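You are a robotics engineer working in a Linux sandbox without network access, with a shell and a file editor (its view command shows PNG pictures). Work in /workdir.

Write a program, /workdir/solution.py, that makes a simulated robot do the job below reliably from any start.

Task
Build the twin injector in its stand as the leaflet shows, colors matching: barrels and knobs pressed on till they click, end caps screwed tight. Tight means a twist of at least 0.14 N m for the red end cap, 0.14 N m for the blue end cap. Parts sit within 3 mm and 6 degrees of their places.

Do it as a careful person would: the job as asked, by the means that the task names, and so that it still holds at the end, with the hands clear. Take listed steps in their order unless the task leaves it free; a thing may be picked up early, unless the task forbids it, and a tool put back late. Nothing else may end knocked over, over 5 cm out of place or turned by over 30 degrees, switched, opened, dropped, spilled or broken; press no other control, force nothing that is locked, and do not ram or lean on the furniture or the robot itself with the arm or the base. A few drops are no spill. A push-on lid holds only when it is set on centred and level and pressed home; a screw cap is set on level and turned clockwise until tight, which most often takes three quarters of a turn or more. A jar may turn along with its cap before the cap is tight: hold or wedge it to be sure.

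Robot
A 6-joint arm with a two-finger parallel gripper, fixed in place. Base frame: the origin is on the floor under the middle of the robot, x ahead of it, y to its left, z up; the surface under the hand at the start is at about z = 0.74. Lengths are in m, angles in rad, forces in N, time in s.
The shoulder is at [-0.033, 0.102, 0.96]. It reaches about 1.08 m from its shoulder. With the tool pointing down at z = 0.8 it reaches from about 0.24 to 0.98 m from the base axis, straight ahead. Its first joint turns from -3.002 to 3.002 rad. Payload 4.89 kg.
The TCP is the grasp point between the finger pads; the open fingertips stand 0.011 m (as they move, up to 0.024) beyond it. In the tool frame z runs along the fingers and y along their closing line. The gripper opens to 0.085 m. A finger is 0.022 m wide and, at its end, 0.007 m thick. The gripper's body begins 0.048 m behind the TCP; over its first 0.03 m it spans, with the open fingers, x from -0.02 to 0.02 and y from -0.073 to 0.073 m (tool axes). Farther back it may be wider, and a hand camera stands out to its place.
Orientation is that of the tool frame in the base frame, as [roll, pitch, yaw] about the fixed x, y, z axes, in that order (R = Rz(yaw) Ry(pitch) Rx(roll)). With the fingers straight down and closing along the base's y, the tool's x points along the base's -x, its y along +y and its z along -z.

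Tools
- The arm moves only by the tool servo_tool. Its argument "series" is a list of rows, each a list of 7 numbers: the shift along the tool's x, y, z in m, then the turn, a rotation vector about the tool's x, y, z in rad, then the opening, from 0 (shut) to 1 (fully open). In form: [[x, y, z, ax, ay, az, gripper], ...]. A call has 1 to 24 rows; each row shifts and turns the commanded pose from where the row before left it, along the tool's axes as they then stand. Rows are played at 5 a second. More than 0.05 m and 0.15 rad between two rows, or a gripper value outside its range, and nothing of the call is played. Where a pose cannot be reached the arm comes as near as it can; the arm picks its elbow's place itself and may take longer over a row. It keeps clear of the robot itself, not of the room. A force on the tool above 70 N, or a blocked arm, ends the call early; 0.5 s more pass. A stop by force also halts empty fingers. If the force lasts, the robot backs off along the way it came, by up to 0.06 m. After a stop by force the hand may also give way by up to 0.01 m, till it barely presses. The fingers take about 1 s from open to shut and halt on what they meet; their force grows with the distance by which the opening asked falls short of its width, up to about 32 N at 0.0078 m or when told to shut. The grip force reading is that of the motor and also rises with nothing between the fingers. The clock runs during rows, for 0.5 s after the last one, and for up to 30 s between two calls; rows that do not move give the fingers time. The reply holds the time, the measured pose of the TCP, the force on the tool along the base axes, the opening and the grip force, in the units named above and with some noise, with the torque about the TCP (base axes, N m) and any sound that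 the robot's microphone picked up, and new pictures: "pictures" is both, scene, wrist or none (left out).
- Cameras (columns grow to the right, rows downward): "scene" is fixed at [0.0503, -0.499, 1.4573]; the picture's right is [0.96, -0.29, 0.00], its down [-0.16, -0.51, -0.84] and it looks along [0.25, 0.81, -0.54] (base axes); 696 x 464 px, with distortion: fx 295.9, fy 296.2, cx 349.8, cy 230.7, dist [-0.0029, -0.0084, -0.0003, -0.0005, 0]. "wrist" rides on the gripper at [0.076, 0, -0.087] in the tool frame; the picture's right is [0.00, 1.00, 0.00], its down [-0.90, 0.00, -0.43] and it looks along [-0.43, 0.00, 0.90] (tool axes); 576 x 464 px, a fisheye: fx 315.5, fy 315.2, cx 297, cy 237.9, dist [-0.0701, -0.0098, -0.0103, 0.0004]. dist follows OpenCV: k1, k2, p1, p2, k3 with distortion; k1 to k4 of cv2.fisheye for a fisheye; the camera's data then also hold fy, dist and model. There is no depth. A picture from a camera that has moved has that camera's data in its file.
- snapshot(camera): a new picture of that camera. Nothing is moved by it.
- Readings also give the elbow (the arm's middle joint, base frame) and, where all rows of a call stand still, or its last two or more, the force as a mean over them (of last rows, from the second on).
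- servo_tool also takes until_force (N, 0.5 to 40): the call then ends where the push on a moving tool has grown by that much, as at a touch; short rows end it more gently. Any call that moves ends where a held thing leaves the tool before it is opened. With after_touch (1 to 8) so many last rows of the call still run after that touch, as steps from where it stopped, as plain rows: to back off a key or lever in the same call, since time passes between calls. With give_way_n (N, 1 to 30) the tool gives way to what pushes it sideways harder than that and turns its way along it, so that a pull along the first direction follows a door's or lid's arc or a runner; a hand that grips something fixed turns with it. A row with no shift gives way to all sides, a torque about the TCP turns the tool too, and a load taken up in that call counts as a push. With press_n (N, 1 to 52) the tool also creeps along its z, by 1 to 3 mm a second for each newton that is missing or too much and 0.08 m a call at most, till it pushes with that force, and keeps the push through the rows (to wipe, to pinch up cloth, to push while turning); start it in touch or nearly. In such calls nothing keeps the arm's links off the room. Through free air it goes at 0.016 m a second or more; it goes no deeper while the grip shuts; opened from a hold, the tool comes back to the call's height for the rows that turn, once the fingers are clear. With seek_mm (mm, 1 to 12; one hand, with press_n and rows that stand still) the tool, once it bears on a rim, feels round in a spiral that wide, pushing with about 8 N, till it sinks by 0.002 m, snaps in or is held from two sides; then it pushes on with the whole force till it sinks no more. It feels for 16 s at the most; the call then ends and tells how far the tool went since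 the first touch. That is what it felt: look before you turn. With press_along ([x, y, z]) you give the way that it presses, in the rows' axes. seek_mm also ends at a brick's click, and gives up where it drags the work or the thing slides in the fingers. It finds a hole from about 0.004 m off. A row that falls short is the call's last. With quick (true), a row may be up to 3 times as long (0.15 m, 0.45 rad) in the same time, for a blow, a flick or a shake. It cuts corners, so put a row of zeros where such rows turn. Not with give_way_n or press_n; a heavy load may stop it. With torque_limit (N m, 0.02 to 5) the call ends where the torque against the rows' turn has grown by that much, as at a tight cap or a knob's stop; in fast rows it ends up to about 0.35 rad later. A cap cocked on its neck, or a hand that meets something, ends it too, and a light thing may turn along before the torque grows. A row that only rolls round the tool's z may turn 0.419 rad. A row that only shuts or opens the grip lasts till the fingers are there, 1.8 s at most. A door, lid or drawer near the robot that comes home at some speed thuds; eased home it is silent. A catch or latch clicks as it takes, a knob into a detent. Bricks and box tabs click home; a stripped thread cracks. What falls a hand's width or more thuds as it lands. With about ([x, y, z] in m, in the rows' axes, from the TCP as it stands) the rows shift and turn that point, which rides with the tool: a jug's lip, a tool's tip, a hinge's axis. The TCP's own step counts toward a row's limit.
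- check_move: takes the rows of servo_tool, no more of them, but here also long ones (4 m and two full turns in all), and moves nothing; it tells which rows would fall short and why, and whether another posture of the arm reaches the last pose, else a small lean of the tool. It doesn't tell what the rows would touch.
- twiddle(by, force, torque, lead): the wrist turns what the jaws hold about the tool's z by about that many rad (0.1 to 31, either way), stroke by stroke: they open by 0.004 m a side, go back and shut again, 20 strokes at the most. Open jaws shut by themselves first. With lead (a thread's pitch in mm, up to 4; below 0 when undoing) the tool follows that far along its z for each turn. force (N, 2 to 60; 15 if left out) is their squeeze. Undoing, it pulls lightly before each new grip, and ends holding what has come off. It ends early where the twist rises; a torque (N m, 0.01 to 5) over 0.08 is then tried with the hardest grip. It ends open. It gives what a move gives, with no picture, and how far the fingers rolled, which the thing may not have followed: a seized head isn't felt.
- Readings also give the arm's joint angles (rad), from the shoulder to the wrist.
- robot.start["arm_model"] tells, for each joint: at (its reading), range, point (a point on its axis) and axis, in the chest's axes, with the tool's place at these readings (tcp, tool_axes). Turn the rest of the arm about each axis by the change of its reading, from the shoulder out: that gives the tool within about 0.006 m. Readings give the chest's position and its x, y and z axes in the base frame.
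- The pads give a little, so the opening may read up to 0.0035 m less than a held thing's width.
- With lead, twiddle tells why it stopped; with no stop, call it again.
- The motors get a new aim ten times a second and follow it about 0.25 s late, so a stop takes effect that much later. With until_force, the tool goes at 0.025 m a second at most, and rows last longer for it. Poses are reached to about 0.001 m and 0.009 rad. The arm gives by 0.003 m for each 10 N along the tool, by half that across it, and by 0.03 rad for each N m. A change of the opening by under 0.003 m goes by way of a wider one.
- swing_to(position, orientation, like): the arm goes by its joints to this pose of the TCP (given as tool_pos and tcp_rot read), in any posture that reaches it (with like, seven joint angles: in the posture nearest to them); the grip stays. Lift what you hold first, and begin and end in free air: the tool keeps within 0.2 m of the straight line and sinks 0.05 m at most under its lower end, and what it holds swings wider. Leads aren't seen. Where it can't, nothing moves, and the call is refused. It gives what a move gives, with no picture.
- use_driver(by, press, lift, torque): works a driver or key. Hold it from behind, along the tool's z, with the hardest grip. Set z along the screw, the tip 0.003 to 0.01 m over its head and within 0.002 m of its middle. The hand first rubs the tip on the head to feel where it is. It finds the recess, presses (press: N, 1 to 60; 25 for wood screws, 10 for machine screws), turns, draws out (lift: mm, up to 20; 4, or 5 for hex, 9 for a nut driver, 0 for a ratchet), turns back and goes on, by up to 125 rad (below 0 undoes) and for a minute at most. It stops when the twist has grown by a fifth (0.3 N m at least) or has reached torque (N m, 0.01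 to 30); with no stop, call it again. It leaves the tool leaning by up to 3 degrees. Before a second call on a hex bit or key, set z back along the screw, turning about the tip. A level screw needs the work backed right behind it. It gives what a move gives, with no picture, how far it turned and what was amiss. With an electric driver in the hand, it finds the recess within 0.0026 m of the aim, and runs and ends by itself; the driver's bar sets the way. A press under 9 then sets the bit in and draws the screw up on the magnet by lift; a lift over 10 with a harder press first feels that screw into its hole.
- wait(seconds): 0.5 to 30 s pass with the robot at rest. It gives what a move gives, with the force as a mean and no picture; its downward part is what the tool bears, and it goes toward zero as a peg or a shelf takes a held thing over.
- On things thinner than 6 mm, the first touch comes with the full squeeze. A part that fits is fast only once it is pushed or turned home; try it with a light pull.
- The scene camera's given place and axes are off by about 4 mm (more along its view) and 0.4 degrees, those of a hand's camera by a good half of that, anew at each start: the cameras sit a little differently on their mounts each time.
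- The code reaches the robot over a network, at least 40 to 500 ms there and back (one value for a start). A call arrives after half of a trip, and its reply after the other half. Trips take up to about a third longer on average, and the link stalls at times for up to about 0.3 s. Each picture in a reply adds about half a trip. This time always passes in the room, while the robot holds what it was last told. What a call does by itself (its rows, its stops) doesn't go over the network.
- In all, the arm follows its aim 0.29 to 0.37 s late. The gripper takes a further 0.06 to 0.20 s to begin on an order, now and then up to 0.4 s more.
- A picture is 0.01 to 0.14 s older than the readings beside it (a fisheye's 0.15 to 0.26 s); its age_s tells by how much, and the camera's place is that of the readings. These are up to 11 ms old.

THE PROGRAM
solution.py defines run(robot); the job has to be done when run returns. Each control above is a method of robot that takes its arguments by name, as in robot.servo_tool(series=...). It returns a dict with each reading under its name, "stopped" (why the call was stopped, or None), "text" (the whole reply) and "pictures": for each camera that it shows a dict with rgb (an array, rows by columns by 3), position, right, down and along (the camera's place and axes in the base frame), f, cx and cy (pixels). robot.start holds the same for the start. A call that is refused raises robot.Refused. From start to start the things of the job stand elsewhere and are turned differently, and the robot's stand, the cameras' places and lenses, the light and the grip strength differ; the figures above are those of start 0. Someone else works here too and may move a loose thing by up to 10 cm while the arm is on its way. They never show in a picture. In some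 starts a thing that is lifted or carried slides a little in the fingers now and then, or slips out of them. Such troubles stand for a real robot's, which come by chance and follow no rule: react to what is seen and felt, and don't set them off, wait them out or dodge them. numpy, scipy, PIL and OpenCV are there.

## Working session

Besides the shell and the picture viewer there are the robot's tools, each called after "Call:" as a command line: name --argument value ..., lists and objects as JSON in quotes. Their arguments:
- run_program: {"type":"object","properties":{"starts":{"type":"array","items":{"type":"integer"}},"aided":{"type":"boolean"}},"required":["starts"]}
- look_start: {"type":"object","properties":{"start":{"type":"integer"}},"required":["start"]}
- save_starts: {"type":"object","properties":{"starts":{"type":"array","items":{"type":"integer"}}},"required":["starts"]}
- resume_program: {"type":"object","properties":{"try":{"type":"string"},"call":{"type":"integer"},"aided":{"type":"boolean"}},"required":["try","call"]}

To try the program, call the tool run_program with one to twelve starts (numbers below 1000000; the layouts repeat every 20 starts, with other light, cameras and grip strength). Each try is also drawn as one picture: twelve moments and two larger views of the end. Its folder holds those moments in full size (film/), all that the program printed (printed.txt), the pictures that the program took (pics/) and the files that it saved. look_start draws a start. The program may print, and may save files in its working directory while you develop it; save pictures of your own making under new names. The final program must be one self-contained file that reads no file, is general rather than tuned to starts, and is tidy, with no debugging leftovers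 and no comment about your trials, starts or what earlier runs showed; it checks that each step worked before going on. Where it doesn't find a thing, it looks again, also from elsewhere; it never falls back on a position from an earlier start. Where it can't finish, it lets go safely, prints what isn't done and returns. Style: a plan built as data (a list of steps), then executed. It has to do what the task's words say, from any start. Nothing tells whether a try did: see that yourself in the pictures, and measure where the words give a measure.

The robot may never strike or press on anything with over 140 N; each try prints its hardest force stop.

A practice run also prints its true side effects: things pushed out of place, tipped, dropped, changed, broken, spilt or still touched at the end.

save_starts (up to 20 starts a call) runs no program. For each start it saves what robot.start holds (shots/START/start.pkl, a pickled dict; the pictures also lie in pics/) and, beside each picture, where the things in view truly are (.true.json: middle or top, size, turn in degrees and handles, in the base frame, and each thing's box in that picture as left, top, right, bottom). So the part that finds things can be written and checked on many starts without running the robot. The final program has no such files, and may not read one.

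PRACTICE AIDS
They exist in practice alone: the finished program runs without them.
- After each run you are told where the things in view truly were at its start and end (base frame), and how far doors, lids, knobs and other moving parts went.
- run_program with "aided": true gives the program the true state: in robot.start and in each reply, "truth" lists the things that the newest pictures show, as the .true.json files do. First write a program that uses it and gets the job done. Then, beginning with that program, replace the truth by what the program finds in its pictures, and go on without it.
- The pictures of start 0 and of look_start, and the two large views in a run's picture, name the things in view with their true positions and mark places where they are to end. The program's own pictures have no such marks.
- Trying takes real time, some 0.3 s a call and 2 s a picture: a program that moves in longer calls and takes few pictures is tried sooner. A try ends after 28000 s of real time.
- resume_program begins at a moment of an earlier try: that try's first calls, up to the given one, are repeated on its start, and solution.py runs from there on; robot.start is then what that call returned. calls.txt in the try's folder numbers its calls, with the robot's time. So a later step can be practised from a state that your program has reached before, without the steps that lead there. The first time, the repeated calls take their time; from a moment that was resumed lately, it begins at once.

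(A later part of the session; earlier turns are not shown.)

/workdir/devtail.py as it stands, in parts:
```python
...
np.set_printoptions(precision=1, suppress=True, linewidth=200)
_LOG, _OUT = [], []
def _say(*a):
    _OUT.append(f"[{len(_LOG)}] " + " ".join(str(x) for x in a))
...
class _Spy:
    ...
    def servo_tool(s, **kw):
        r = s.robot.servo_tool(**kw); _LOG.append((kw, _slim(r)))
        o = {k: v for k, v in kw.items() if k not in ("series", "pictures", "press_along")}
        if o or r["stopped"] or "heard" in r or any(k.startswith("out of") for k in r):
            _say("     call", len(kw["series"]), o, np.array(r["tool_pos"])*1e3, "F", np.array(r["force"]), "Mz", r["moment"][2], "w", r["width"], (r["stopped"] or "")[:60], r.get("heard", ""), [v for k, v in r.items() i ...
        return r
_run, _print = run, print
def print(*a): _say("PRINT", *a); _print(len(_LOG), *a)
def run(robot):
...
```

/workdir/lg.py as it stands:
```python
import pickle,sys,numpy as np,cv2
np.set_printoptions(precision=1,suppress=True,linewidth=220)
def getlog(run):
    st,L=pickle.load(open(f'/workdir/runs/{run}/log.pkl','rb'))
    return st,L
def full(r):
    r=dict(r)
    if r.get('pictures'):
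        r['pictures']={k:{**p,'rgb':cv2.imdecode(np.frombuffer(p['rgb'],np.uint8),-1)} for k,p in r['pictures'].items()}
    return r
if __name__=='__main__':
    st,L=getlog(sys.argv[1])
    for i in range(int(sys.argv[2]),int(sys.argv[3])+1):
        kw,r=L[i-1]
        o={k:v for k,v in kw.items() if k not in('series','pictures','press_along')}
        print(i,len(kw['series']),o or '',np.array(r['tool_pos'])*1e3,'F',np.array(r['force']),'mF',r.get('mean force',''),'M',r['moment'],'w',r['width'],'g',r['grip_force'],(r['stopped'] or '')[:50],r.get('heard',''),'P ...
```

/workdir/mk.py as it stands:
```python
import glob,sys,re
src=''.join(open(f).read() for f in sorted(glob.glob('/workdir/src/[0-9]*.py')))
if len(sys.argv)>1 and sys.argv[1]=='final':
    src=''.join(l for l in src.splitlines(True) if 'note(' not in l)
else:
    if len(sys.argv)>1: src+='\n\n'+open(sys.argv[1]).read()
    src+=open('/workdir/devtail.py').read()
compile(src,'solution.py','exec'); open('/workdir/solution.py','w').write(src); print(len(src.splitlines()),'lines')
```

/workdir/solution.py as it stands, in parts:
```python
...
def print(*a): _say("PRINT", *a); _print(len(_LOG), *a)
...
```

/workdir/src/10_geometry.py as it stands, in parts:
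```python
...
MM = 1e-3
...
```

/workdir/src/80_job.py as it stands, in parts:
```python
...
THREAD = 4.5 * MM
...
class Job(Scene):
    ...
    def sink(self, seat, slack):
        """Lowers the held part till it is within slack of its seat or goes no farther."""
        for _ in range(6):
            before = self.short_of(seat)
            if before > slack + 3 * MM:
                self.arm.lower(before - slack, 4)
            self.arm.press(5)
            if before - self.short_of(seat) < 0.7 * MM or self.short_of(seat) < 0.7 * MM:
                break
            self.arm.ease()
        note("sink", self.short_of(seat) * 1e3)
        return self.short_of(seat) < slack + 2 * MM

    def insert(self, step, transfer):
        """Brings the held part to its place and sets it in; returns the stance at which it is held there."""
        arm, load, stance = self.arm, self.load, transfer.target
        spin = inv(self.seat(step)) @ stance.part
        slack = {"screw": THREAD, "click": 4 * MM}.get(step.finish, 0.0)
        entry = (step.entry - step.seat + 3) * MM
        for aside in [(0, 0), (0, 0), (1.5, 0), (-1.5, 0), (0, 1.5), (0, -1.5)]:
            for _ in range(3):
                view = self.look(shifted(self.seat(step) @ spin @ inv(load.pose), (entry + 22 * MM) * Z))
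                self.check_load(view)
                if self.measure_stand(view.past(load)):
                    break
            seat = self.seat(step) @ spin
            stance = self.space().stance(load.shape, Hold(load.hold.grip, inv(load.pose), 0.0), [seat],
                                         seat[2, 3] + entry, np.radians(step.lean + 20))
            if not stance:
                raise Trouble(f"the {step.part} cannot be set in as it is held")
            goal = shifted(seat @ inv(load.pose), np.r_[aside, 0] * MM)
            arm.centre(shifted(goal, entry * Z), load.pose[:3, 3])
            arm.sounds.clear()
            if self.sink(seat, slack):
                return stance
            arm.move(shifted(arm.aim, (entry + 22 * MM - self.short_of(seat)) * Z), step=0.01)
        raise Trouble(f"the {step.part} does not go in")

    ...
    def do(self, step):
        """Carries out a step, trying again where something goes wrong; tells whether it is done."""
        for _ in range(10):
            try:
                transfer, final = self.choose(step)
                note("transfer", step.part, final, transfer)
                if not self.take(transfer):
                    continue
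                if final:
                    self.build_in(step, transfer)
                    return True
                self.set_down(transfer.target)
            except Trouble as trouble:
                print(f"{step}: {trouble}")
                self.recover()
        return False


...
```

View /workdir/v/a.png

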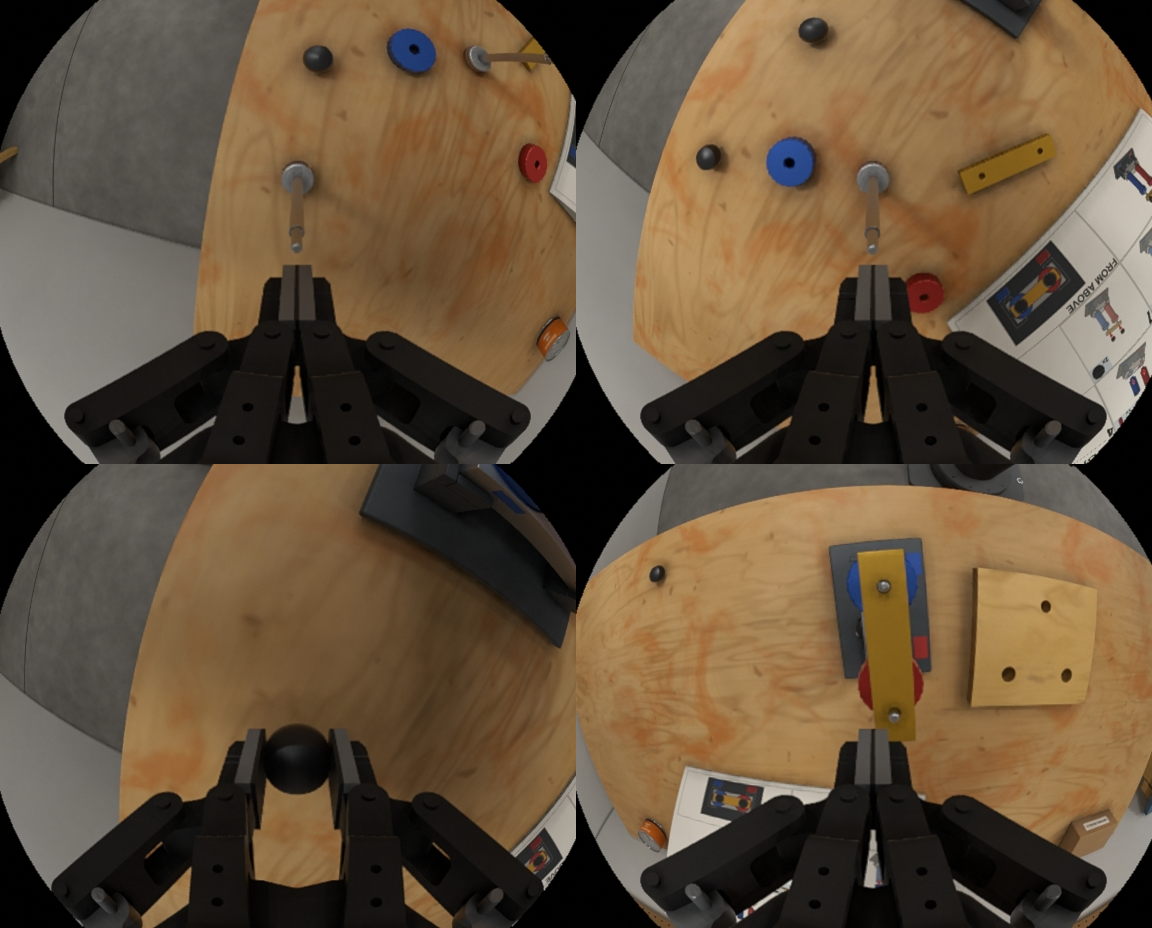

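```bash
cd /workdir; ls -la --time-style=full-iso runs/018_start8/ runs/018_start11 solution.py | cut -c30-; ls -la --time-style=full-iso runs/018_start8/pics | sed -n '4p;$p'| cut -c30-; head -5 runs/018_start8/calls.txt | cut -c1-300; python3 - <<'E'
from lg import *
st,L=getlog('018_start8')
r=L[323][1]
print({k:v for k,v in r.items() if k not in('pictures','truth')})
E
```

```text
4 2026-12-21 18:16:34.181943301 +0000 solution.py



 4096 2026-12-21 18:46:06.769545387 +0000 .
 4096 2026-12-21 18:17:16.273475483 +0000 ..
18223 1970-01-01 00:00:00.000000000 +0000 calls.txt
 4096 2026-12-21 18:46:06.581545380 +0000 film
57825 1970-01-01 00:00:00.000000000 +0000 film.png
33659 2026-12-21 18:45:26.461543759 +0000 log.pkl
42705 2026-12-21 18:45:26.464015003 +0000 notes.txt
12288 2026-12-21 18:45:25.408526216 +0000 pics
  646 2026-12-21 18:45:26.357543755 +0000 printed.txt
80014 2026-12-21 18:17:16.288833401 +0000 solution.py



 4096 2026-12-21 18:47:05.549547762 +0000 .
 4096 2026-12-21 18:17:16.273475483 +0000 ..
14696 1970-01-01 00:00:00.000000000 +0000 calls.txt
 4096 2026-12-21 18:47:05.309547752 +0000 film
47422 1970-01-01 00:00:00.000000000 +0000 film.png
33388 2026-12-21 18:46:21.009545962 +0000 log.pkl
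32683 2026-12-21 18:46:21.012215490 +0000 notes.txt
20480 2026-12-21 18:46:19.156784575 +0000 pics
  891 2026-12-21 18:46:20.897545958 +0000 printed.txt
80014 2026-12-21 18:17:15.896812369 +0000 solution.py
80 1970-01-01 00:00:00.000000000 +0000 000_scene.json
53 1970-01-01 00:00:00.000000000 +0000 694_wrist.png
1 1.2 s servo_tool
2 6.4 s servo_tool
3 7.8 s servo_tool
4 10.6 s servo_tool
5 11.9 s servo_tool
{'stopped': 'stopped in row 10: the held thing left the tool; the commanded pose is now the measured one', 'time_s': 710.5, 'tool_pos': [0.6273, 0.1024, 1.0353], 'tcp_rot': [-3.136, -0.031, -2.489], 'force': [-0.4, 0.6, -0.1], 'moment': [0.04, 0.01, -0.02], 'width': 0.0001, 'grip_force': 26.5, 'joint angles': [-0.047, 0.206, 0.0, 1.613, 1.799, 1.595, -0.698], 'elbow': [0.1483, 0.0001, 1.3771], "joints allow a turn about the tool's z of": [3.665, -2.269], 'chest position': [-0.0, 0.0001, 0.96], 'chest axes': [[1.0, 0.0005, -0.0001], [-0.0005, 1.0, -0.0002], [0.0001, 0.0002, 1.0]], 'heard': 'thud', 'stopped in row 10': 'the held thing left the tool; the commanded pose is now the measured one'}
```

```bash
cd /workdir; python3 - <<'E'
import re
p='src/80_job.py'; s=open(p).read()
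s=s.replace('''slack = {"screw": THREAD, "click": 4 * MM}.get(step.finish, 0.0)''','''slack = {"screw": THREAD, "click": (step.entry - step.seat - 6) * MM}.get(step.finish, 0.0)''')
s=s.replace('''        for _ in range(10):
            try:''','''        for _ in range(6):
            try:''')
open(p,'w').write(s)
p='devtail.py'; s=open(p).read()
s=s.replace('''        r = s.robot.servo_tool(**kw); _LOG''','''        if len(_LOG) > _MOST: raise RuntimeError("call budget")
        r = s.robot.servo_tool(**kw); _LOG''').replace("_LOG, _OUT = [], []","_LOG, _OUT = [], []\n_MOST = globals().get('_MOST', 520)")
s=s.replace("def print(*a): _say(\"PRINT\", *a); _print(len(_LOG), *a)","def print(*a): _say(\"PRINT\", *a); _print(len(_LOG), str(a[0])[:70])").replace("[-700:]","[-200:]")
open(p,'w').write(s)
E
python3 mk.py
```

```text
1722 lines
```

Call:
run_program --starts '[0,1,2,3,4,5,6,7,9,12,15,17]' --aided true

```text
start 0: the program ran to its end; ended at 132 s after 44 calls; force stops 0; side effects: ti block is still touched; picture: runs/019_start0/film.png
truly, at the start (base frame, m): injector stand middle [0.618, 0.187, 0.766], turned 142.0 degrees; blending block middle [0.241, 0.337, 0.765], turned -171.0 degrees; plunger middle [0.846, 0.159, 0.817], turned 102.0 degrees; plunger middle [0.908, 0.054, 0.817], turned 169.0 degrees; gold yoke middle [0.703, 0.027, 0.746], turned 141.0 degrees; red barrel middle [0.608, 0.45, 0.799], turned -167.0 degrees; red end cap middle [0.453, 0.122, 0.749], turned 127.0 degrees; push-on knob middle [0.57, 0.03, 0.752], turned 2.0 degrees; blue barrel middle [0.511, 0.294, 0.799], turned 113.0 degrees; blue end cap middle [0.735, 0.29, 0.749], turned -102.0 degrees; push-on knob middle [0.871, -0.004, 0.752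], turned -118.0 degrees; barrel board middle [0.352, 0.377, 0.751], turned -50.0 degrees
truly, at the end (base frame, m): injector stand middle [0.618, 0.187, 0.766], turned 142.0 degrees; blending block middle [0.24, 0.336, 0.934], turned -171.0 degrees; plunger middle [0.846, 0.159, 0.817], turned 102.0 degrees; plunger middle [0.908, 0.054, 0.817], turned 169.0 degrees; gold yoke middle [0.703, 0.027, 0.746], turned 141.0 degrees; red barrel middle [0.608, 0.45, 0.799], turned -167.0 degrees; red end cap middle [0.453, 0.122, 0.749], turned 127.0 degrees; push-on knob middle [0.57, 0.03, 0.752], turned 2.0 degrees; blue barrel middle [0.511, 0.294, 0.799], turned 113.0 degrees; blue end cap middle [0.735, 0.29, 0.749], turned -102.0 degrees; push-on knob middle [0.871, -0.004, 0.752], turned -118.0 degrees; barrel board middle [0.352, 0.377, 0.751], turned -50.0 degrees
40 block: out of reach, approached as far as the arm can: row 3 (row 3: t
43 Giving up: out of reach, approached as far as the arm can: row 1 (row 
44 Not done: block, red barrel, blue barrel, plunger on the red side, plu
calls 44 cpu 47 grip 32.2

start 1: the program ran to its end; ended at 1182 s after 511 calls; force stops 0; side effects: none; picture: runs/019_start1/film.png
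truly, at the start (base frame, m): injector stand middle [0.627, 0.111, 0.766], turned -180.0 degrees; blending block middle [0.295, 0.288, 0.765], turned -138.0 degrees; plunger middle [0.751, -0.159, 0.817], turned -161.0 degrees; plunger middle [0.618, 0.377, 0.817], turned -146.0 degrees; gold yoke middle [0.898, 0.03, 0.746], turned -9.0 degrees; red barrel middle [0.729, 0.281, 0.799], turned 27.0 degrees; red end cap middle [0.615, -0.089, 0.749], turned 170.0 degrees; push-on knob middle [0.762, -0.027, 0.752], turned 37.0 degrees; blue barrel middle [0.554, 0.443, 0.799], turned -101.0 degrees; blue end cap middle [0.781, -0.224, 0.749], turned 45.0 degrees; push-on knob middle [0.868, -0.142, 0.752], turned -174.0 degrees; barrel board middle [0.385, 0.362, 0.751], turned -47.0 degrees; leaflet middle [0.818, 0.44, 0.873], turned -44.0 degrees
truly, at the end (base frame, m): injector stand middle [0.627, 0.111, 0.766], turned -180.0 degrees; blending block middle [0.627, 0.111, 0.784], turned -180.0 degrees; plunger middle [0.592, 0.112, 0.892], turned -167.0 degrees; plunger middle [0.664, 0.112, 0.892], turned 135.0 degrees; gold yoke middle [0.628, 0.112, 0.955], turned 0.0 degrees; red barrel middle [0.663, 0.112, 0.854], turned -42.0 degrees; red end cap middle [0.663, 0.112, 0.91], turned 130.0 degrees; blue barrel middle [0.591, 0.111, 0.854], turned -158.0 degrees; blue end cap middle [0.592, 0.111, 0.91], turned 49.0 degrees; push-on knob middle [0.868, -0.142, 0.752], turned -174.0 degrees
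342 yoke: stopped in row 1: the held thing left the tool; the commanded po
390 yoke: the yoke is not in sight
418 yoke: the yoke is not in sight
446 yoke: the yoke is not in sight
474 yoke: the yoke is not in sight
502 yoke: the yoke is not in sight
511 Not done: yoke, knob on the red side, knob on the blue side
calls 511 cpu 177 grip 29.6

start 2: the program ran to its end; ended at 997 s after 501 calls; force stops 0; side effects: none; picture: runs/019_start2/film.png
truly, at the start (base frame, m): injector stand middle [0.755, 0.086, 0.766], turned -49.0 degrees; blending block middle [0.695, 0.257, 0.764], turned -46.0 degrees; plunger middle [0.912, 0.168, 0.817], turned 108.0 degrees; plunger middle [0.954, 0.008, 0.817], turned 162.0 degrees; gold yoke middle [0.625, 0.067, 0.746], turned 133.0 degrees; red barrel middle [0.853, 0.209, 0.799], turned -107.0 degrees; red end cap middle [0.922, -0.083, 0.749], turned -141.0 degrees; push-on knob middle [0.814, -0.087, 0.752], turned 98.0 degrees; blue barrel middle [0.455, 0.162, 0.799], turned -81.0 degrees; blue end cap middle [1.044, -0.185, 0.749], turned -31.0 degrees; push-on knob middle [0.977, 0.193, 0.752], turned 53.0 degrees; barrel board middle [0.502, 0.318, 0.751], turned -45.0 degrees
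truly, at the end (base frame, m): injector stand middle [0.755, 0.086, 0.766], turned -49.0 degrees; blending block middle [0.756, 0.086, 0.784], turned -49.0 degrees; plunger middle [0.733, 0.112, 0.892], turned 80.0 degrees; plunger middle [0.779, 0.059, 0.892], turned 132.0 degrees; gold yoke middle [0.756, 0.085, 0.955], turned 131.0 degrees; red barrel middle [0.732, 0.112, 0.854], turned -143.0 degrees; red end cap middle [0.733, 0.112, 0.91], turned -159.0 degrees; push-on knob middle [0.733, 0.112, 0.973], turned 67.0 degrees; blue barrel middle [0.78, 0.058, 0.854], turned -129.0 degrees; blue end cap middle [0.78, 0.058, 0.91], turned -60.0 degrees; push-on knob middle [0.78, 0.059, 0.973], turned -65.0 degrees
467 knob on the blue side: the knob did not click
501 The injector is built.
calls 501 cpu 103 grip 42.7

start 3: the program ran to its end; ended at 845 s after 394 calls; force stops 0; side effects: none; picture: runs/019_start3/film.png
truly, at the start (base frame, m): injector stand middle [0.599, 0.222, 0.766], turned -130.0 degrees; blending block middle [0.431, 0.584, 0.765], turned 78.0 degrees; plunger middle [0.638, 0.062, 0.817], turned -62.0 degrees; plunger middle [0.721, -0.152, 0.817], turned -18.0 degrees; gold yoke middle [0.777, -0.042, 0.746], turned 82.0 degrees; red barrel middle [0.732, 0.084, 0.799], turned -108.0 degrees; red end cap middle [0.525, 0.046, 0.749], turned 145.0 degrees; push-on knob middle [0.887, -0.161, 0.752], turned -12.0 degrees; blue barrel middle [0.486, 0.292, 0.799], turned 46.0 degrees; blue end cap middle [0.874, 0.087, 0.749], turned -20.0 degrees; push-on knob middle [0.849, 0.024, 0.752], turned -144.0 degrees
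truly, at the end (base frame, m): injector stand middle [0.599, 0.222, 0.766], turned -130.0 degrees; blending block middle [0.6, 0.223, 0.784], turned -130.0 degrees; plunger middle [0.576, 0.194, 0.892], turned -18.0 degrees; gold yoke middle [0.599, 0.222, 0.955], turned -129.0 degrees; red barrel middle [0.623, 0.25, 0.854], turned -115.0 degrees; red end cap middle [0.623, 0.25, 0.91], turned 138.0 degrees; push-on knob middle [0.622, 0.25, 0.973], turned 57.0 degrees; blue barrel middle [0.576, 0.195, 0.854], turned 16.0 degrees; blue end cap middle [0.576, 0.195, 0.91], turned -70.0 degrees; push-on knob middle [0.576, 0.194, 0.973], turned -85.0 degrees; leaflet middle [0.837, 0.404, 0.873], turned -52.0 degrees; barrel board middle [0.411, 0.418, 0.751], turned -46.0 degrees
394 The injector is built.
calls 394 cpu 72 grip 35.5

start 4: the program ran to its end; ended at 395 s after 112 calls; force stops 0; side effects: none; picture: runs/019_start4/film.png
truly, at the start (base frame, m): injector stand middle [0.658, 0.195, 0.766], turned -52.0 degrees; blending block middle [0.592, 0.367, 0.762], turned 122.0 degrees; plunger middle [0.653, 0.345, 0.817], turned 35.0 degrees; plunger middle [0.741, 0.287, 0.817], turned 175.0 degrees; gold yoke middle [0.872, 0.209, 0.746], turned -72.0 degrees; red barrel middle [0.752, 0.074, 0.799], turned -168.0 degrees; red end cap middle [0.52, 0.144, 0.749], turned -32.0 degrees; push-on knob middle [1.047, -0.05, 0.752], turned 26.0 degrees; blue barrel middle [0.515, 0.578, 0.799], turned 113.0 degrees; blue end cap middle [0.673, -0.01, 0.749], turned -64.0 degrees; push-on knob middle [0.882, 0.075, 0.752], turned 26.0 degrees
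truly, at the end (base frame, m): injector stand middle [0.658, 0.195, 0.766], turned -52.0 degrees; blending block middle [0.32, 0.54, 0.799], turned 140.0 degrees; plunger middle [0.653, 0.345, 0.817], turned 35.0 degrees; plunger middle [0.741, 0.287, 0.817], turned 175.0 degrees; gold yoke middle [0.872, 0.209, 0.746], turned -72.0 degrees; red barrel middle [0.752, 0.074, 0.799], turned -168.0 degrees; red end cap middle [0.52, 0.144, 0.749], turned -32.0 degrees; push-on knob middle [1.047, -0.05, 0.752], turned 26.0 degrees; blue barrel middle [0.515, 0.578, 0.799], turned 113.0 degrees; blue end cap middle [0.673, -0.01, 0.749], turned -64.0 degrees; push-on knob middle [0.882, 0.075, 0.752], turned 26.0 degrees
112 Not done: block, red barrel, blue barrel, plunger on the red side, plu
calls 112 cpu 171 grip 24.2

start 5: the program ran to its end; ended at 920 s after 424 calls; force stops 0; side effects: none; picture: runs/019_start5/film.png
truly, at the start (base frame, m): injector stand middle [0.551, 0.054, 0.766], turned 145.0 degrees; blending block middle [0.489, 0.391, 0.764], turned -27.0 degrees; plunger middle [0.761, 0.107, 0.817], turned -52.0 degrees; plunger middle [0.694, -0.218, 0.817], turned 42.0 degrees; gold yoke middle [0.827, -0.098, 0.746], turned -105.0 degrees; red barrel middle [0.631, 0.139, 0.799], turned 156.0 degrees; red end cap middle [0.728, 0.018, 0.749], turned -101.0 degrees; push-on knob middle [1.002, 0.054, 0.752], turned -96.0 degrees; blue barrel middle [0.693, 0.174, 0.799], turned 51.0 degrees; blue end cap middle [0.603, -0.125, 0.749], turned -137.0 degrees; push-on knob middle [0.681, 0.09, 0.752], turned -38.0 degrees
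truly, at the end (base frame, m): injector stand middle [0.551, 0.054, 0.766], turned 145.0 degrees; blending block middle [0.551, 0.054, 0.784], turned 145.0 degrees; plunger middle [0.523, 0.074, 0.892], turned -85.0 degrees; plunger middle [0.582, 0.034, 0.892], turned 20.0 degrees; gold yoke middle [0.553, 0.053, 0.955], turned -35.0 degrees; red barrel middle [0.581, 0.033, 0.854], turned 108.0 degrees; red end cap middle [0.582, 0.033, 0.91], turned -140.0 degrees; push-on knob middle [0.511, 0.081, 0.973], turned -140.0 degrees; blue barrel middle [0.522, 0.075, 0.854], turned 17.0 degrees; blue end cap middle [0.523, 0.074, 0.91], turned -140.0 degrees; push-on knob middle [0.583, 0.033, 0.974], turned -73.0 degrees; barrel board middle [0.396, 0.283, 0.751], turned -45.0 degrees; leaflet middle [0.809, 0.342, 0.873], turned -44.0 degrees
327 knob on the red side: the fingers did not close on the knob
424 The injector is built.
calls 424 cpu 105 grip 38.7

start 6: the program ran to its end; ended at 980 s after 404 calls; force stops 0; side effects: none; picture: runs/019_start6/film.png
truly, at the start (base frame, m): injector stand middle [0.868, 0.026, 0.766], turned -125.0 degrees; blending block middle [0.755, 0.136, 0.764], turned -131.0 degrees; plunger middle [0.662, -0.079, 0.817], turned -62.0 degrees; plunger middle [0.699, -0.14, 0.817], turned -22.0 degrees; gold yoke middle [0.586, -0.192, 0.746], turned 117.0 degrees; red barrel middle [0.796, 0.232, 0.799], turned -50.0 degrees; red end cap middle [0.63, -0.007, 0.749], turned 101.0 degrees; push-on knob middle [0.73, -0.019, 0.752], turned 148.0 degrees; blue barrel middle [0.839, 0.303, 0.799], turned 63.0 degrees; blue end cap middle [0.778, -0.214, 0.749], turned 1.0 degrees; push-on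 knob middle [0.898, -0.12, 0.752], turned -81.0 degrees
truly, at the end (base frame, m): injector stand middle [0.868, 0.026, 0.766], turned -125.0 degrees; blending block middle [0.868, 0.026, 0.784], turned -125.0 degrees; plunger middle [0.847, -0.005, 0.892], turned -110.0 degrees; plunger middle [0.888, 0.054, 0.892], turned -29.0 degrees; gold yoke middle [0.867, 0.024, 0.955], turned -125.0 degrees; red barrel middle [0.888, 0.055, 0.854], turned -99.0 degrees; red end cap middle [0.888, 0.055, 0.91], turned 82.0 degrees; push-on knob middle [0.888, 0.054, 0.973], turned -146.0 degrees; blue barrel middle [0.847, -0.004, 0.854], turned 14.0 degrees; blue end cap middle [0.847, -0.004, 0.91], turned -36.0 degrees; push-on knob middle [0.846, -0.005, 0.973], turned -6.0 degrees; leaflet middle [1.0, -0.248, 0.873], turned -135.0 degrees; barrel board middle [0.99, 0.24, 0.751], turned -135.0 degrees
323 yoke: the fingers did not close on the yoke
404 The injector is built.
calls 404 cpu 93 grip 28.4

start 7: the program ran to its end; ended at 1006 s after 521 calls; force stops 0; side effects: ti plunger1 is still touched; picture: runs/019_start7/film.png
truly, at the start (base frame, m): injector stand middle [0.604, 0.393, 0.766], turned -141.0 degrees; blending block middle [0.361, 0.46, 0.766], turned -45.0 degrees; plunger middle [0.673, 0.144, 0.817], turned -8.0 degrees; plunger middle [0.824, -0.091, 0.817], turned -161.0 degrees; gold yoke middle [0.898, -0.013, 0.746], turned 42.0 degrees; red barrel middle [0.302, 0.677, 0.759], turned -132.0 degrees; red end cap middle [0.804, 0.308, 0.749], turned 21.0 degrees; push-on knob middle [0.623, 0.228, 0.752], turned 91.0 degrees; blue barrel middle [0.271, 0.412, 0.799], turned -146.0 degrees; blue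 end cap middle [0.767, 0.113, 0.749], turned 24.0 degrees; push-on knob middle [0.836, 0.24, 0.752], turned 99.0 degrees
truly, at the end (base frame, m): injector stand middle [0.604, 0.393, 0.766], turned -141.0 degrees; blending block middle [0.604, 0.392, 0.784], turned -140.0 degrees; plunger middle [0.631, 0.415, 0.891], turned 20.0 degrees; plunger middle [0.578, 0.369, 0.991], turned -118.0 degrees; gold yoke middle [0.898, -0.013, 0.746], turned 42.0 degrees; red barrel middle [0.632, 0.415, 0.853], turned 163.0 degrees; red end cap middle [0.804, 0.308, 0.749], turned 21.0 degrees; push-on knob middle [0.623, 0.228, 0.752], turned 91.0 degrees; blue barrel middle [0.576, 0.369, 0.853], turned -176.0 degrees; blue end cap middle [0.767, 0.113, 0.749], turned 24.0 degrees; push-on knob middle [0.836, 0.24, 0.752], turned 99.0 degrees; barrel board middle [0.396, 0.495, 0.751], turned -45.0 degrees; leaflet middle [0.788, 0.594, 0.873], turned -49.0 degrees
218 plunger on the blue side: the plunger does not go in
298 plunger on the blue side: the plunger does not go in
385 plunger on the blue side: the plunger does not go in
482 plunger on the blue side: the plunger does not go in
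^^^^^^
  File "solution.py", line 1707, in servo_tool
    if len(_LOG) > _MOST: raise RuntimeError("call budget")
                          ^^^^^^^^^^^^^^^^^^^^^^^^^^^^^^^^^
RuntimeError: call budget

calls 521 cpu 83 grip 36.7

start 9: the program ran to its end; ended at 1048 s after 521 calls; force stops 0; side effects: none; picture: runs/019_start9/film.png
truly, at the start (base frame, m): injector stand middle [0.743, 0.075, 0.766], turned 110.0 degrees; blending block middle [0.672, 0.324, 0.764], turned -45.0 degrees; plunger middle [0.605, -0.074, 0.817], turned 162.0 degrees; plunger middle [0.772, -0.21, 0.817], turned -61.0 degrees; gold yoke middle [0.728, -0.109, 0.746], turned -32.0 degrees; red barrel middle [0.574, 0.133, 0.799], turned 29.0 degrees; red end cap middle [0.902, -0.002, 0.749], turned -66.0 degrees; push-on knob middle [0.942, -0.16, 0.752], turned 117.0 degrees; blue barrel middle [0.472, 0.09, 0.799], turned 175.0 degrees; blue end cap middle [0.842, -0.312, 0.749], turned -77.0 degrees; push-on knob middle [0.881, -0.086, 0.752], turned 152.0 degrees; barrel board middle [0.467, 0.283, 0.751], turned -45.0 degrees
truly, at the end (base frame, m): injector stand middle [0.743, 0.074, 0.766], turned 110.0 degrees; blending block middle [0.743, 0.074, 0.784], turned 109.0 degrees; gold yoke middle [0.728, -0.109, 0.746], turned -32.0 degrees; red barrel middle [0.755, 0.04, 0.853], turned -5.0 degrees; push-on knob middle [0.942, -0.16, 0.752], turned 117.0 degrees; blue barrel middle [0.731, 0.108, 0.854], turned 142.0 degrees; blue end cap middle [0.842, -0.312, 0.749], turned -77.0 degrees; push-on knob middle [0.881, -0.086, 0.752], turned 152.0 degrees
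194 plunger on the red side: the plunger does not go in
311 plunger on the blue side: the plunger does not go in
410 plunger on the blue side: the plunger does not go in
^^^^^^
  File "solution.py", line 1707, in servo_tool
    if len(_LOG) > _MOST: raise RuntimeError("call budget")
                          ^^^^^^^^^^^^^^^^^^^^^^^^^^^^^^^^^
RuntimeError: call budget

calls 521 cpu 77 grip 27.7

start 12: the program ran to its end; ended at 955 s after 521 calls; force stops 0; side effects: none; picture: runs/019_start12/film.png
truly, at the start (base frame, m): injector stand middle [0.772, 0.248, 0.766], turned 11.0 degrees; blending block middle [0.598, 0.571, 0.765], turned 93.0 degrees; plunger middle [0.959, 0.061, 0.817], turned -6.0 degrees; plunger middle [0.828, 0.062, 0.817], turned -86.0 degrees; gold yoke middle [0.902, 0.164, 0.746], turned 36.0 degrees; red barrel middle [0.585, 0.124, 0.799], turned -41.0 degrees; red end cap middle [0.679, 0.075, 0.749], turned -48.0 degrees; push-on knob middle [0.987, 0.15, 0.752], turned 76.0 degrees; blue barrel middle [0.42, 0.28, 0.799], turned 19.0 degrees; blue end cap middle [0.914, -0.002, 0.749], turned 151.0 degrees; push-on knob middle [0.986, -0.061, 0.752], turned -102.0 degrees; barrel board middle [0.597, 0.43, 0.751], turned -14.0 degrees
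truly, at the end (base frame, m): injector stand middle [0.772, 0.248, 0.766], turned 11.0 degrees; blending block middle [0.772, 0.248, 0.784], turned 11.0 degrees; plunger middle [0.808, 0.254, 0.892], turned -20.0 degrees; gold yoke middle [0.773, 0.248, 0.955], turned 11.0 degrees; push-on knob middle [0.987, 0.15, 0.752], turned 76.0 degrees; push-on knob middle [0.986, -0.061, 0.752], turned -102.0 degrees; leaflet middle [0.932, 0.482, 0.873], turned -45.0 degrees; seal grease tin middle [1.365, 0.134, 0.767], turned -50.0 degrees
81 blue barrel: stopped in row 3: the held thing left the tool; the comma
164 blue barrel: the blue barrel does not go in
232 blue barrel: the blue barrel does not go in
478 yoke: the fingers did not close on the yoke
^^^^^^
  File "solution.py", line 1707, in servo_tool
    if len(_LOG) > _MOST: raise RuntimeError("call budget")
                          ^^^^^^^^^^^^^^^^^^^^^^^^^^^^^^^^^
RuntimeError: call budget

calls 521 cpu 96 grip 34.7

start 15: the program ran to its end; ended at 763 s after 374 calls; force stops 0; side effects: none; picture: runs/019_start15/film.png
truly, at the start (base frame, m): injector stand middle [0.612, 0.11, 0.766], turned -170.0 degrees; blending block middle [0.736, 0.269, 0.764], turned 141.0 degrees; plunger middle [0.774, 0.048, 0.817], turned -99.0 degrees; plunger middle [0.829, 0.218, 0.817], turned -78.0 degrees; gold yoke middle [0.87, -0.068, 0.746], turned -51.0 degrees; red barrel middle [0.603, 0.411, 0.799], turned -60.0 degrees; red end cap middle [0.996, -0.113, 0.749], turned -5.0 degrees; push-on knob middle [0.729, -0.09, 0.752], turned -72.0 degrees; blue barrel middle [0.484, 0.487, 0.759], turned 134.0 degrees; blue end cap middle [0.969, 0.186, 0.749], turned -125.0 degrees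; push-on knob middle [0.646, -0.05, 0.752], turned 64.0 degrees; barrel board middle [0.393, 0.325, 0.751], turned -45.0 degrees
truly, at the end (base frame, m): injector stand middle [0.612, 0.11, 0.766], turned -170.0 degrees; blending block middle [0.612, 0.11, 0.784], turned -170.0 degrees; plunger middle [0.648, 0.117, 0.891], turned -110.0 degrees; plunger middle [0.577, 0.104, 0.892], turned -122.0 degrees; gold yoke middle [0.612, 0.11, 0.955], turned 10.0 degrees; red barrel middle [0.648, 0.117, 0.853], turned -111.0 degrees; red end cap middle [0.648, 0.117, 0.91], turned -6.0 degrees; push-on knob middle [0.648, 0.117, 0.973], turned -42.0 degrees; blue barrel middle [0.577, 0.104, 0.854], turned 148.0 degrees; blue end cap middle [0.576, 0.104, 0.91], turned -157.0 degrees; push-on knob middle [0.576, 0.104, 0.973], turned 93.0 degrees; barrel board middle [0.393, 0.325, 0.751], turned -45.0 degrees
374 The injector is built.
calls 374 cpu 77 grip 22.6

start 17: the program ran to its end; ended at 1033 s after 521 calls; force stops 0; side effects: ti cap1 is still touched; picture: runs/019_start17/film.png
truly, at the start (base frame, m): injector stand middle [0.621, -0.052, 0.766], turned 134.0 degrees; blending block middle [0.531, 0.367, 0.764], turned -171.0 degrees; plunger middle [0.677, -0.182, 0.817], turned -41.0 degrees; plunger middle [0.769, 0.065, 0.817], turned 76.0 degrees; gold yoke middle [0.49, 0.081, 0.746], turned -145.0 degrees; red barrel middle [0.638, 0.277, 0.799], turned 178.0 degrees; red end cap middle [0.741, -0.008, 0.749], turned -15.0 degrees; push-on knob middle [0.748, -0.179, 0.752], turned -109.0 degrees; blue barrel middle [0.452, 0.182, 0.799], turned 21.0 degrees; blue end cap middle [0.777, -0.073, 0.749],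 turned -136.0 degrees; push-on knob middle [0.809, 0.134, 0.752], turned 62.0 degrees; barrel board middle [0.361, 0.318, 0.751], turned -45.0 degrees
truly, at the end (base frame, m): injector stand middle [0.621, -0.052, 0.766], turned 134.0 degrees; blending block middle [0.621, -0.052, 0.784], turned 134.0 degrees; plunger middle [0.646, -0.078, 0.892], turned -54.0 degrees; plunger middle [0.596, -0.025, 0.892], turned 59.0 degrees; gold yoke middle [0.49, 0.081, 0.746], turned -145.0 degrees; red barrel middle [0.646, -0.078, 0.854], turned 125.0 degrees; red end cap middle [0.646, -0.077, 0.91], turned -50.0 degrees; push-on knob middle [0.748, -0.179, 0.752], turned -109.0 degrees; blue barrel middle [0.596, -0.025, 0.854], turned -5.0 degrees; blue end cap middle [0.597, -0.025, 0.91], turned -106.0 degrees; push-on knob middle [0.809, 0.134, 0.752], turned 62.0 degrees
215 plunger on the blue side: the plunger does not go in
305 plunger on the blue side: the plunger does not go in
^^^^^^
  File "solution.py", line 1707, in servo_tool
    if len(_LOG) > _MOST: raise RuntimeError("call budget")
                          ^^^^^^^^^^^^^^^^^^^^^^^^^^^^^^^^^
RuntimeError: call budget

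calls 521 cpu 89 grip 34.7
```

```bash
cd /workdir; cat > nt.sh <<'E'
#!/bin/bash
# nt.sh run from to : notes between call numbers
awk -v a=$2 -v b=$3 '{n=substr($1,2)+0} n>=a && n<=b' runs/$1/notes.txt | grep -v "  cand" | grep -v "^\[[0-9]*\] check" | sed -e "s/stopped in row \([0-9]*\): the force on the tool changed.*/STOP\1/; s/'until_force'/u/; s/'press_n'/p/; s/'torque_limit'/tq/; s/      call//" | cut -c1-${4:-150}
E
chmod +x nt.sh; ./nt.sh 019_start7 150 230; echo; ./nt.sh 019_start9 100 150
```

```text
[150] load plunger s0.90 n276 d[-0.1 -0.1  0.7] r[ 0.7  1.4 -0. ]
[152] load plunger s0.88 n284 d[ 0.6  0.5 -2.5] r[ -1.  -17.4  -0. ]
[152] stand s0.78 n379 d[ 0.1 -0.1  0. ] r[ 0.1 -0.   1.1] [602.7 392.2 739.6] t0.1 y-140.6
[156] 24 {u: 4} [577.4 369.5 954.4] F [ 0.   0.8 -0.9] Mz -0.01 w 0.0088   
[157] 2 {u: 4} [577.1 369.6 948.7] F [0.5 0.6 0. ] Mz 0.04 w 0.0088 STOP2
[158] 8 {p: 5.0} [577.1 369.7 948.7] F [-0.3 -0.3  2.1] Mz 0.02 w 0.0088   
[160] 8 {p: 5.0} [576.7 369.4 948.8] F [-0.4 -0.2  4. ] Mz 0.0 w 0.0088   
[160] sink 2.98
[163] load plunger s0.92 n287 d[-0.7  0.2 -1.2] r[ -0.1 -16.4  -0. ]
[163] stand s0.81 n423 d[0.1 0.2 0. ] r[0.  0.  1.1] [602.8 392.3 739.6] t0.1 y-140.5
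[166] 24 {u: 4} [578.6 370.1 951.7] F [-1.2  0.6 -0.4] Mz -0.01 w 0.0088   
[167] 2 {u: 4} [577.6 370.1 949. ] F [ 0.2 -0.1 -0.6] Mz -0.01 w 0.0088 STOP2
[168] 8 {p: 5.0} [577.7 370.1 949. ] F [-0.2 -0.2  4.3] Mz 0.03 w 0.0088   
[170] 2 {u: 4} [577.6 370.3 949. ] F [ 0.8 -0.9  1.4] Mz -0.01 w 0.0088 STOP2
[171] 8 {p: 5.0} [577.7 370.3 949. ] F [-0.1 -0.6  3.9] Mz 0.03 w 0.0088   
[171] sink 4.35
[174] load plunger s0.93 n288 d[ 1.3  0.1 -0.1] r[ 0.  10.3 -0. ]
[174] stand s0.79 n457 d[-0.  -0.1  0. ] r[ 0.   0.  -0.4] [602.7 392.3 739.6] t0.1 y-140.5
[180] 24 {u: 4} [579.3 369.2 953. ] F [-0.3  1.1 -0.9] Mz -0.03 w 0.0088   
[181] 2 {u: 4} [578.9 368.4 949. ] F [0.2 0.6 1. ] Mz -0.01 w 0.0088 STOP2
[182] 8 {p: 5.0} [578.9 368.6 949. ] F [-0.9  0.3  4.2] Mz -0.02 w 0.0088   
[184] 2 {u: 4} [579.  368.5 949. ] F [0.  2.  0.3] Mz 0.0 w 0.0088 STOP2
[185] 8 {p: 5.0} [579.1 368.4 949. ] F [-1.3  1.5  5.4] Mz 0.0 w 0.0088   
[185] sink 4.37
[188] load plunger s0.79 n286 d[ 0.2  0.  -0.2] r[0.4 2.8 0. ]
[188] stand s0.81 n467 d[-0.2 -0.1  0. ] r[0.1 0.1 0.5] [602.5 392.1 739.6] t0.1 y-140.5
[191] 24 {u: 4} [574.3 369.8 952.7] F [ 0.1 -0.7 -1.5] Mz -0.02 w 0.0088   
[192] 2 {u: 4} [573.8 369.8 948.8] F [ 0.4 -0.8  0.9] Mz 0.01 w 0.0088 STOP2
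[193] 8 {p: 5.0} [574.  369.8 948.8] F [0.1 0.1 2.4] Mz 0.02 w 0.0088   
[195] 2 {u: 4} [574.  369.7 948.8] F [1.4 0.2 0.4] Mz 0.0 w 0.0088 STOP2
[196] 8 {p: 5.0} [574.  369.9 948.8] F [ 0.  -0.5  3. ] Mz 0.02 w 0.0088   
[196] sink 4.15
[199] load plunger s0.94 n283 d[-4.6 -0.1  0.4] r[  0.6 -33.5   0. ]
[199] stand s0.83 n447 d[0.2 0.  0. ] r[ 0.  -0.  -1.2] [602.7 392.1 739.6] t0.1 y-140.6
[202] 24 {u: 4} [577.8 372.7 955. ] F [ 1.4 -0.7 -0.4] Mz 0.01 w 0.0088   
[203] 2 {u: 4} [578.5 372.1 949.1] F [0.1 0.  0.3] Mz 0.01 w 0.0088 STOP2
[204] 8 {p: 5.0} [578.6 372.  949. ] F [-0.5 -0.2  5.2] Mz -0.03 w 0.0088   
[207] 1 {u: 4} [578.9 372.7 949. ] F [ 0.2 -1.1  0.5] Mz -0.03 w 0.0088 STOP1
[208] 8 {p: 5.0} [579.1 372.5 949. ] F [ 0.3 -0.3  2.1] Mz 0.01 w 0.0088   
[208] sink 3.79
[211] load plunger s0.77 n280 d[ 0.2  0.2 -0.1] r[0.1 5.4 0. ]
[211] stand s0.77 n444 d[-0.1  0.3  0. ] r[-0.1 -0.1 -0.3] [602.6 392.4 739.6] t0.1 y-140.6
[216] 24 {u: 4} [ 578.1  368.9 1046.8] F [0.7 0.9 0.7] Mz -0.02 w 0.0088 STOP3
[217] 8 {p: 5.0} [ 577.5  368.6 1047.1] F [0.1 0.5 4. ] Mz -0.01 w 0.0088   
[217] sink 101.89
[218] PRINT plunger on the blue side: the plunger does not go in
[222] load plunger s0.75 n279 d[1.6 0.2 0.4] r[-0.2 22.1 -0. ]
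[224] 8 {u: 3} [622.6  97.1 875.1] F [0.2 0.2 0.2] Mz -0.02 w 0.0088 STOP7
[227] == transfer plunger final (0, 0, 124) h0.0 c0.3 from [617.4  97.4 878.1] t179.9 y179.6 to [574.5 369.4 948.6] t179.9 y-160.6 25 25
[229] target plunger s0.90 n288 d[0.4 0.1 0. ] r[0.2 0.  3.4]

[106] 3 {u: 4} [730.6 108.  902.8] F [-0.1 -0.4 -2.2] Mz 0.0 w 0.0377 STOP3
[107] 8 {p: 5.0} [730.7 107.9 899.6] F [-0.3  0.7  2.6] Mz 0.0 w 0.0377   
[110] 8 {p: 5.0} [730.6 107.6 899.3] F [0.5 1.2 4.2] Mz 0.01 w 0.0377   
[110] sink 6.56
[111] 8 {p: 10.0} [731.1 107.2 897.6] F [-0.5  1.2  7.5] Mz 0.04 w 0.0377   
[112] 8 {p: 15.0} [731.5 106.9 896.7] F [ 0.1  0.4 14.2] Mz 0.01 w 0.0377   
[113] 8 {p: 19.0} [731.1 107.4 890.2] F [ 0.4  3.1 15.7] Mz 0.14 w 0.0371  snap 
[118] built blue barrel s0.86 n186 d[-0.2 -1.  -0.2] r[ 0.2 -0.3 -0. ]
[118] stand s0.78 n673 d[-0.1 -0.5  0. ] r[ 0.4 -0.3  3.7] [742.8  73.7 739.5] t0.0 y109.7
[118] == transfer plunger final (0, 0, 124) h0.0 c0.3 from [605.7 -74.9 875. ] t180.0 y160.0 to [755.1  39.7 948.6] t180.0 y169.7 25 25
[120] target plunger s0.95 n286 d[-0.6  0.3 -0. ] r[-0.3  0.   0.8]
[122] 18 {u: 6} [605.9 -76.1 876.8] F [-0.7  0.3  0. ] Mz 0.01 w 0.0246   
[126] load plunger s0.92 n287 d[-0.5  0.3 -1.1] r[ -1.4 -14.2  -0. ]
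[128] load plunger s0.93 n288 d[ 0.5 -0.3 -1.3] r[ 0.4 -5.4  0. ]
[128] stand s0.72 n373 d[-0.5 -0.4 -0. ] r[ 0.1  0.  -3.6] [742.3  73.3 739.5] t0.1 y109.5
[131] 24 {u: 4} [757.3  38.4 955.8] F [-0.5  0.6 -0.3] Mz 0.02 w 0.0092   
[132] 2 {u: 4} [757.   38.6 948.8] F [ 0.4  0.3 -0.5] Mz 0.02 w 0.0092 STOP2
[133] 8 {p: 5.0} [757.1  38.7 948.8] F [-0.2  0.1  4.2] Mz 0.01 w 0.0092   
[136] 1 {u: 4} [757.1  38.8 948.8] F [ 0.5  0.1 -0.3] Mz -0.02 w 0.0092 STOP1
[137] 8 {p: 5.0} [757.1  38.8 948.8] F [0.2 0.4 4.1] Mz -0.01 w 0.0092   
[137] sink 3.31
[140] load plunger s0.94 n290 d[-0.  -0.1  0.3] r[-0.1  1.5 -0. ]
[140] stand s0.72 n380 d[ 0.3 -0.1 -0. ] r[0.1 0.  0.3] [742.7  73.2 739.5] t0.1 y109.5
[145] 24 {u: 4} [757.1  38.5 952.9] F [-0.5 -0.4 -0.3] Mz 0.02 w 0.0092   
[146] 2 {u: 4} [757.1  38.8 948.8] F [-0.3  0.8 -0.2] Mz 0.03 w 0.0092 STOP2
[147] 8 {p: 5.0} [757.1  38.8 948.8] F [-0.5  0.2  4.3] Mz 0.01 w 0.0092   
[149] 1 {u: 4} [756.3  39.1 948.8] F [0.3 0.2 0. ] Mz -0.01 w 0.0092 STOP1
[150] 8 {p: 5.0} [756.4  39.1 948.8] F [-0.2  0.6  4.7] Mz 0.01 w 0.0092   
[150] sink 3.31
```

```bash
cd /workdir; cat > t_slide.py <<'E'
from lg import *
import glob,re,os
from scipy.spatial.transform import Rotation as R
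for d in sorted(glob.glob('runs/%s_*'%sys.argv[1])):
    run=os.path.basename(d); st,L=getlog(run)
    prev=None; out=[]
    for i,(kw,r) in enumerate(L,1):
        held=r['grip_force']>8 and r['width']>0.004
        if not held: prev=None; continue
        if not r.get('truth') or (not r.get('pictures')): continue
        Rm=R.from_euler('xyz',r['tcp_rot']).as_matrix(); p=np.array(r['tool_pos'])
        c=[(np.linalg.norm((np.array(t['centre'])-p)*[1,1,.4]),t) for t in r['truth'] if 'centre' in t]
        if not c: continue
        dist,t=min(c,key=lambda x:x[0])
        if dist>0.05: continue
        loc=(np.array(t['centre'])-p)@Rm*1e3
        if prev is None: out.append(f"\n  {i} {t['name'][:8]} {loc} t{t.get('tilt')}"); prev=loc
        elif np.linalg.norm(loc-prev)>2.2: out.append(f" ->{i} {loc-prev} t{t.get('tilt')}"); prev=loc
    print(run,''.join(out))
E
python3 t_slide.py 019 | grep -e "->" -e start; python3 t_slide.py 018 | grep -e "->" -e start; grep -c "left the tool" runs/019*/notes.txt
```

```text
019_start0 
019_start1 
  40 blending [ 0.1 -0.4 15.8] t22 ->42 [5.6 0.  0.2] t0
  337 gold yok [-0.3 -0.3 23.2] t0 ->339 [-0.   0.7  3.1] t0
019_start12 
  181 blue bar [-1.2  0.4 40.2] t0 ->207 [ 0.4 -0.2 -3.1] t7
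  248 blue bar [-1.1 -0.1 40.5] t0 ->259 [ 1.1 -0.2 -2.1] t6
  319 plunger [ 4.6 -0.1 55.4] t0 ->332 [ 3.   0.6 -0.5] t5
019_start15 
019_start17 
019_start2 
019_start3 
019_start4 
019_start5 
019_start6 
019_start7 
  239 plunger [-1.6 -0.4 61. ] t0 ->294 [2.5 0.5 0.1] t4
  315 plunger [-2.3 -0.1 61.3] t0 ->375 [ 2.7 -0.  -0.2] t2
019_start9 
018_start11 
  57 red barr [ 0.4  0.2 40.6] t0 ->92 [ 2.1 -0.7 -0.5] t2
  131 red barr [ 0.4 -0.  39.7] t0 ->160 [ 3.3 -0.  -1.1] t5
  276 red barr [ 0.2 -0.4 39.7] t0 ->313 [ 1.4  0.1 -1.9] t2
  355 red barr [ 0.7  0.  38.4] t0 ->407 [ 1.4 -0.2 -1.9] t3
  647 red barr [ 0.1 -0.4 41.6] t0 ->675 [ 2.5  0.  -1.3] t4
018_start8 
runs/019_start0/notes.txt:0
runs/019_start1/notes.txt:2
runs/019_start12/notes.txt:2
runs/019_start15/notes.txt:0
runs/019_start17/notes.txt:0
runs/019_start2/notes.txt:0
runs/019_start3/notes.txt:0
runs/019_start4/notes.txt:0
runs/019_start5/notes.txt:0
runs/019_start6/notes.txt:0
runs/019_start7/notes.txt:0
runs/019_start9/notes.txt:0
```

```bash
cd /workdir; cat > t_moved.py <<'E'
from lg import *
import glob,re,os
# things that change place between pictures while not near the hand
for d in sorted(glob.glob('runs/%s_*'%sys.argv[1])):
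    run=os.path.basename(d); st,L=getlog(run)
    last={}; out=[]
    tcps=np.array([r['tool_pos'] for _,r in L])
    for i,(kw,r) in enumerate(L,1):
        if not r.get('pictures'): continue
        for t in r.get('truth',[]):
            if 'centre' not in t: continue
            n=t['name']; c=np.array(t['centre'])
            known=last.setdefault(n,[])
            if any(np.linalg.norm(c-k)<0.006 for k in known): continue
            cnt=2 if n in('plunger','push-on knob') else 1
            if len(known)>=cnt and np.linalg.norm((c-tcps[i-1])[:2])>0.03 and c[2]<0.83 and r['grip_force']<8 or len(known)>=cnt and c[2]<0.83 and not any(np.linalg.norm((c-p)[:2])<0.025 and p[2]<0.9 for p in tcps[:i]):
                out.append(f"\n   {i} {n} {c*1e3} from {known[-1]*1e3} tilt {t.get('tilt')} tcp {tcps[i-1]*1e3}")
            known.append(c)
    print(run,''.join(out))
E
python3 t_moved.py 019; python3 t_moved.py 018
```

```text
019_start0 
019_start1 
019_start12 
   482 gold yoke [921.  97. 746.] from [902. 164. 746.] tilt 0 tcp [ 846.3  250.1 1041.1]
019_start15 
   87 blue barrel [484. 487. 819.] from [484. 487. 759.] tilt 90 tcp [514.5 515.1 828.6]
019_start17 
019_start2 
019_start3 
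019_start4 
   38 blending block [592. 367. 829.] from [592. 367. 762.] tilt 89 tcp [578.1 407.2 836.2]
019_start5 
   331 push-on knob [1057.   87.  752.] from [681.  90. 752.] tilt 0 tcp [941.  145.9 945.4]
019_start6 
   327 gold yoke [ 637. -105.  746.] from [ 586. -192.  746.] tilt 0 tcp [584.3 -89.7 947.8]
019_start7 
   57 red barrel [302. 677. 823.] from [302. 677. 759.] tilt 90 tcp [271.7 703.3 827.7]
019_start9 
018_start11 
018_start8 
   324 push-on knob [621. 108. 764.] from [664. -58. 799.] tilt 0 tcp [ 627.3  102.4 1035.3]
```

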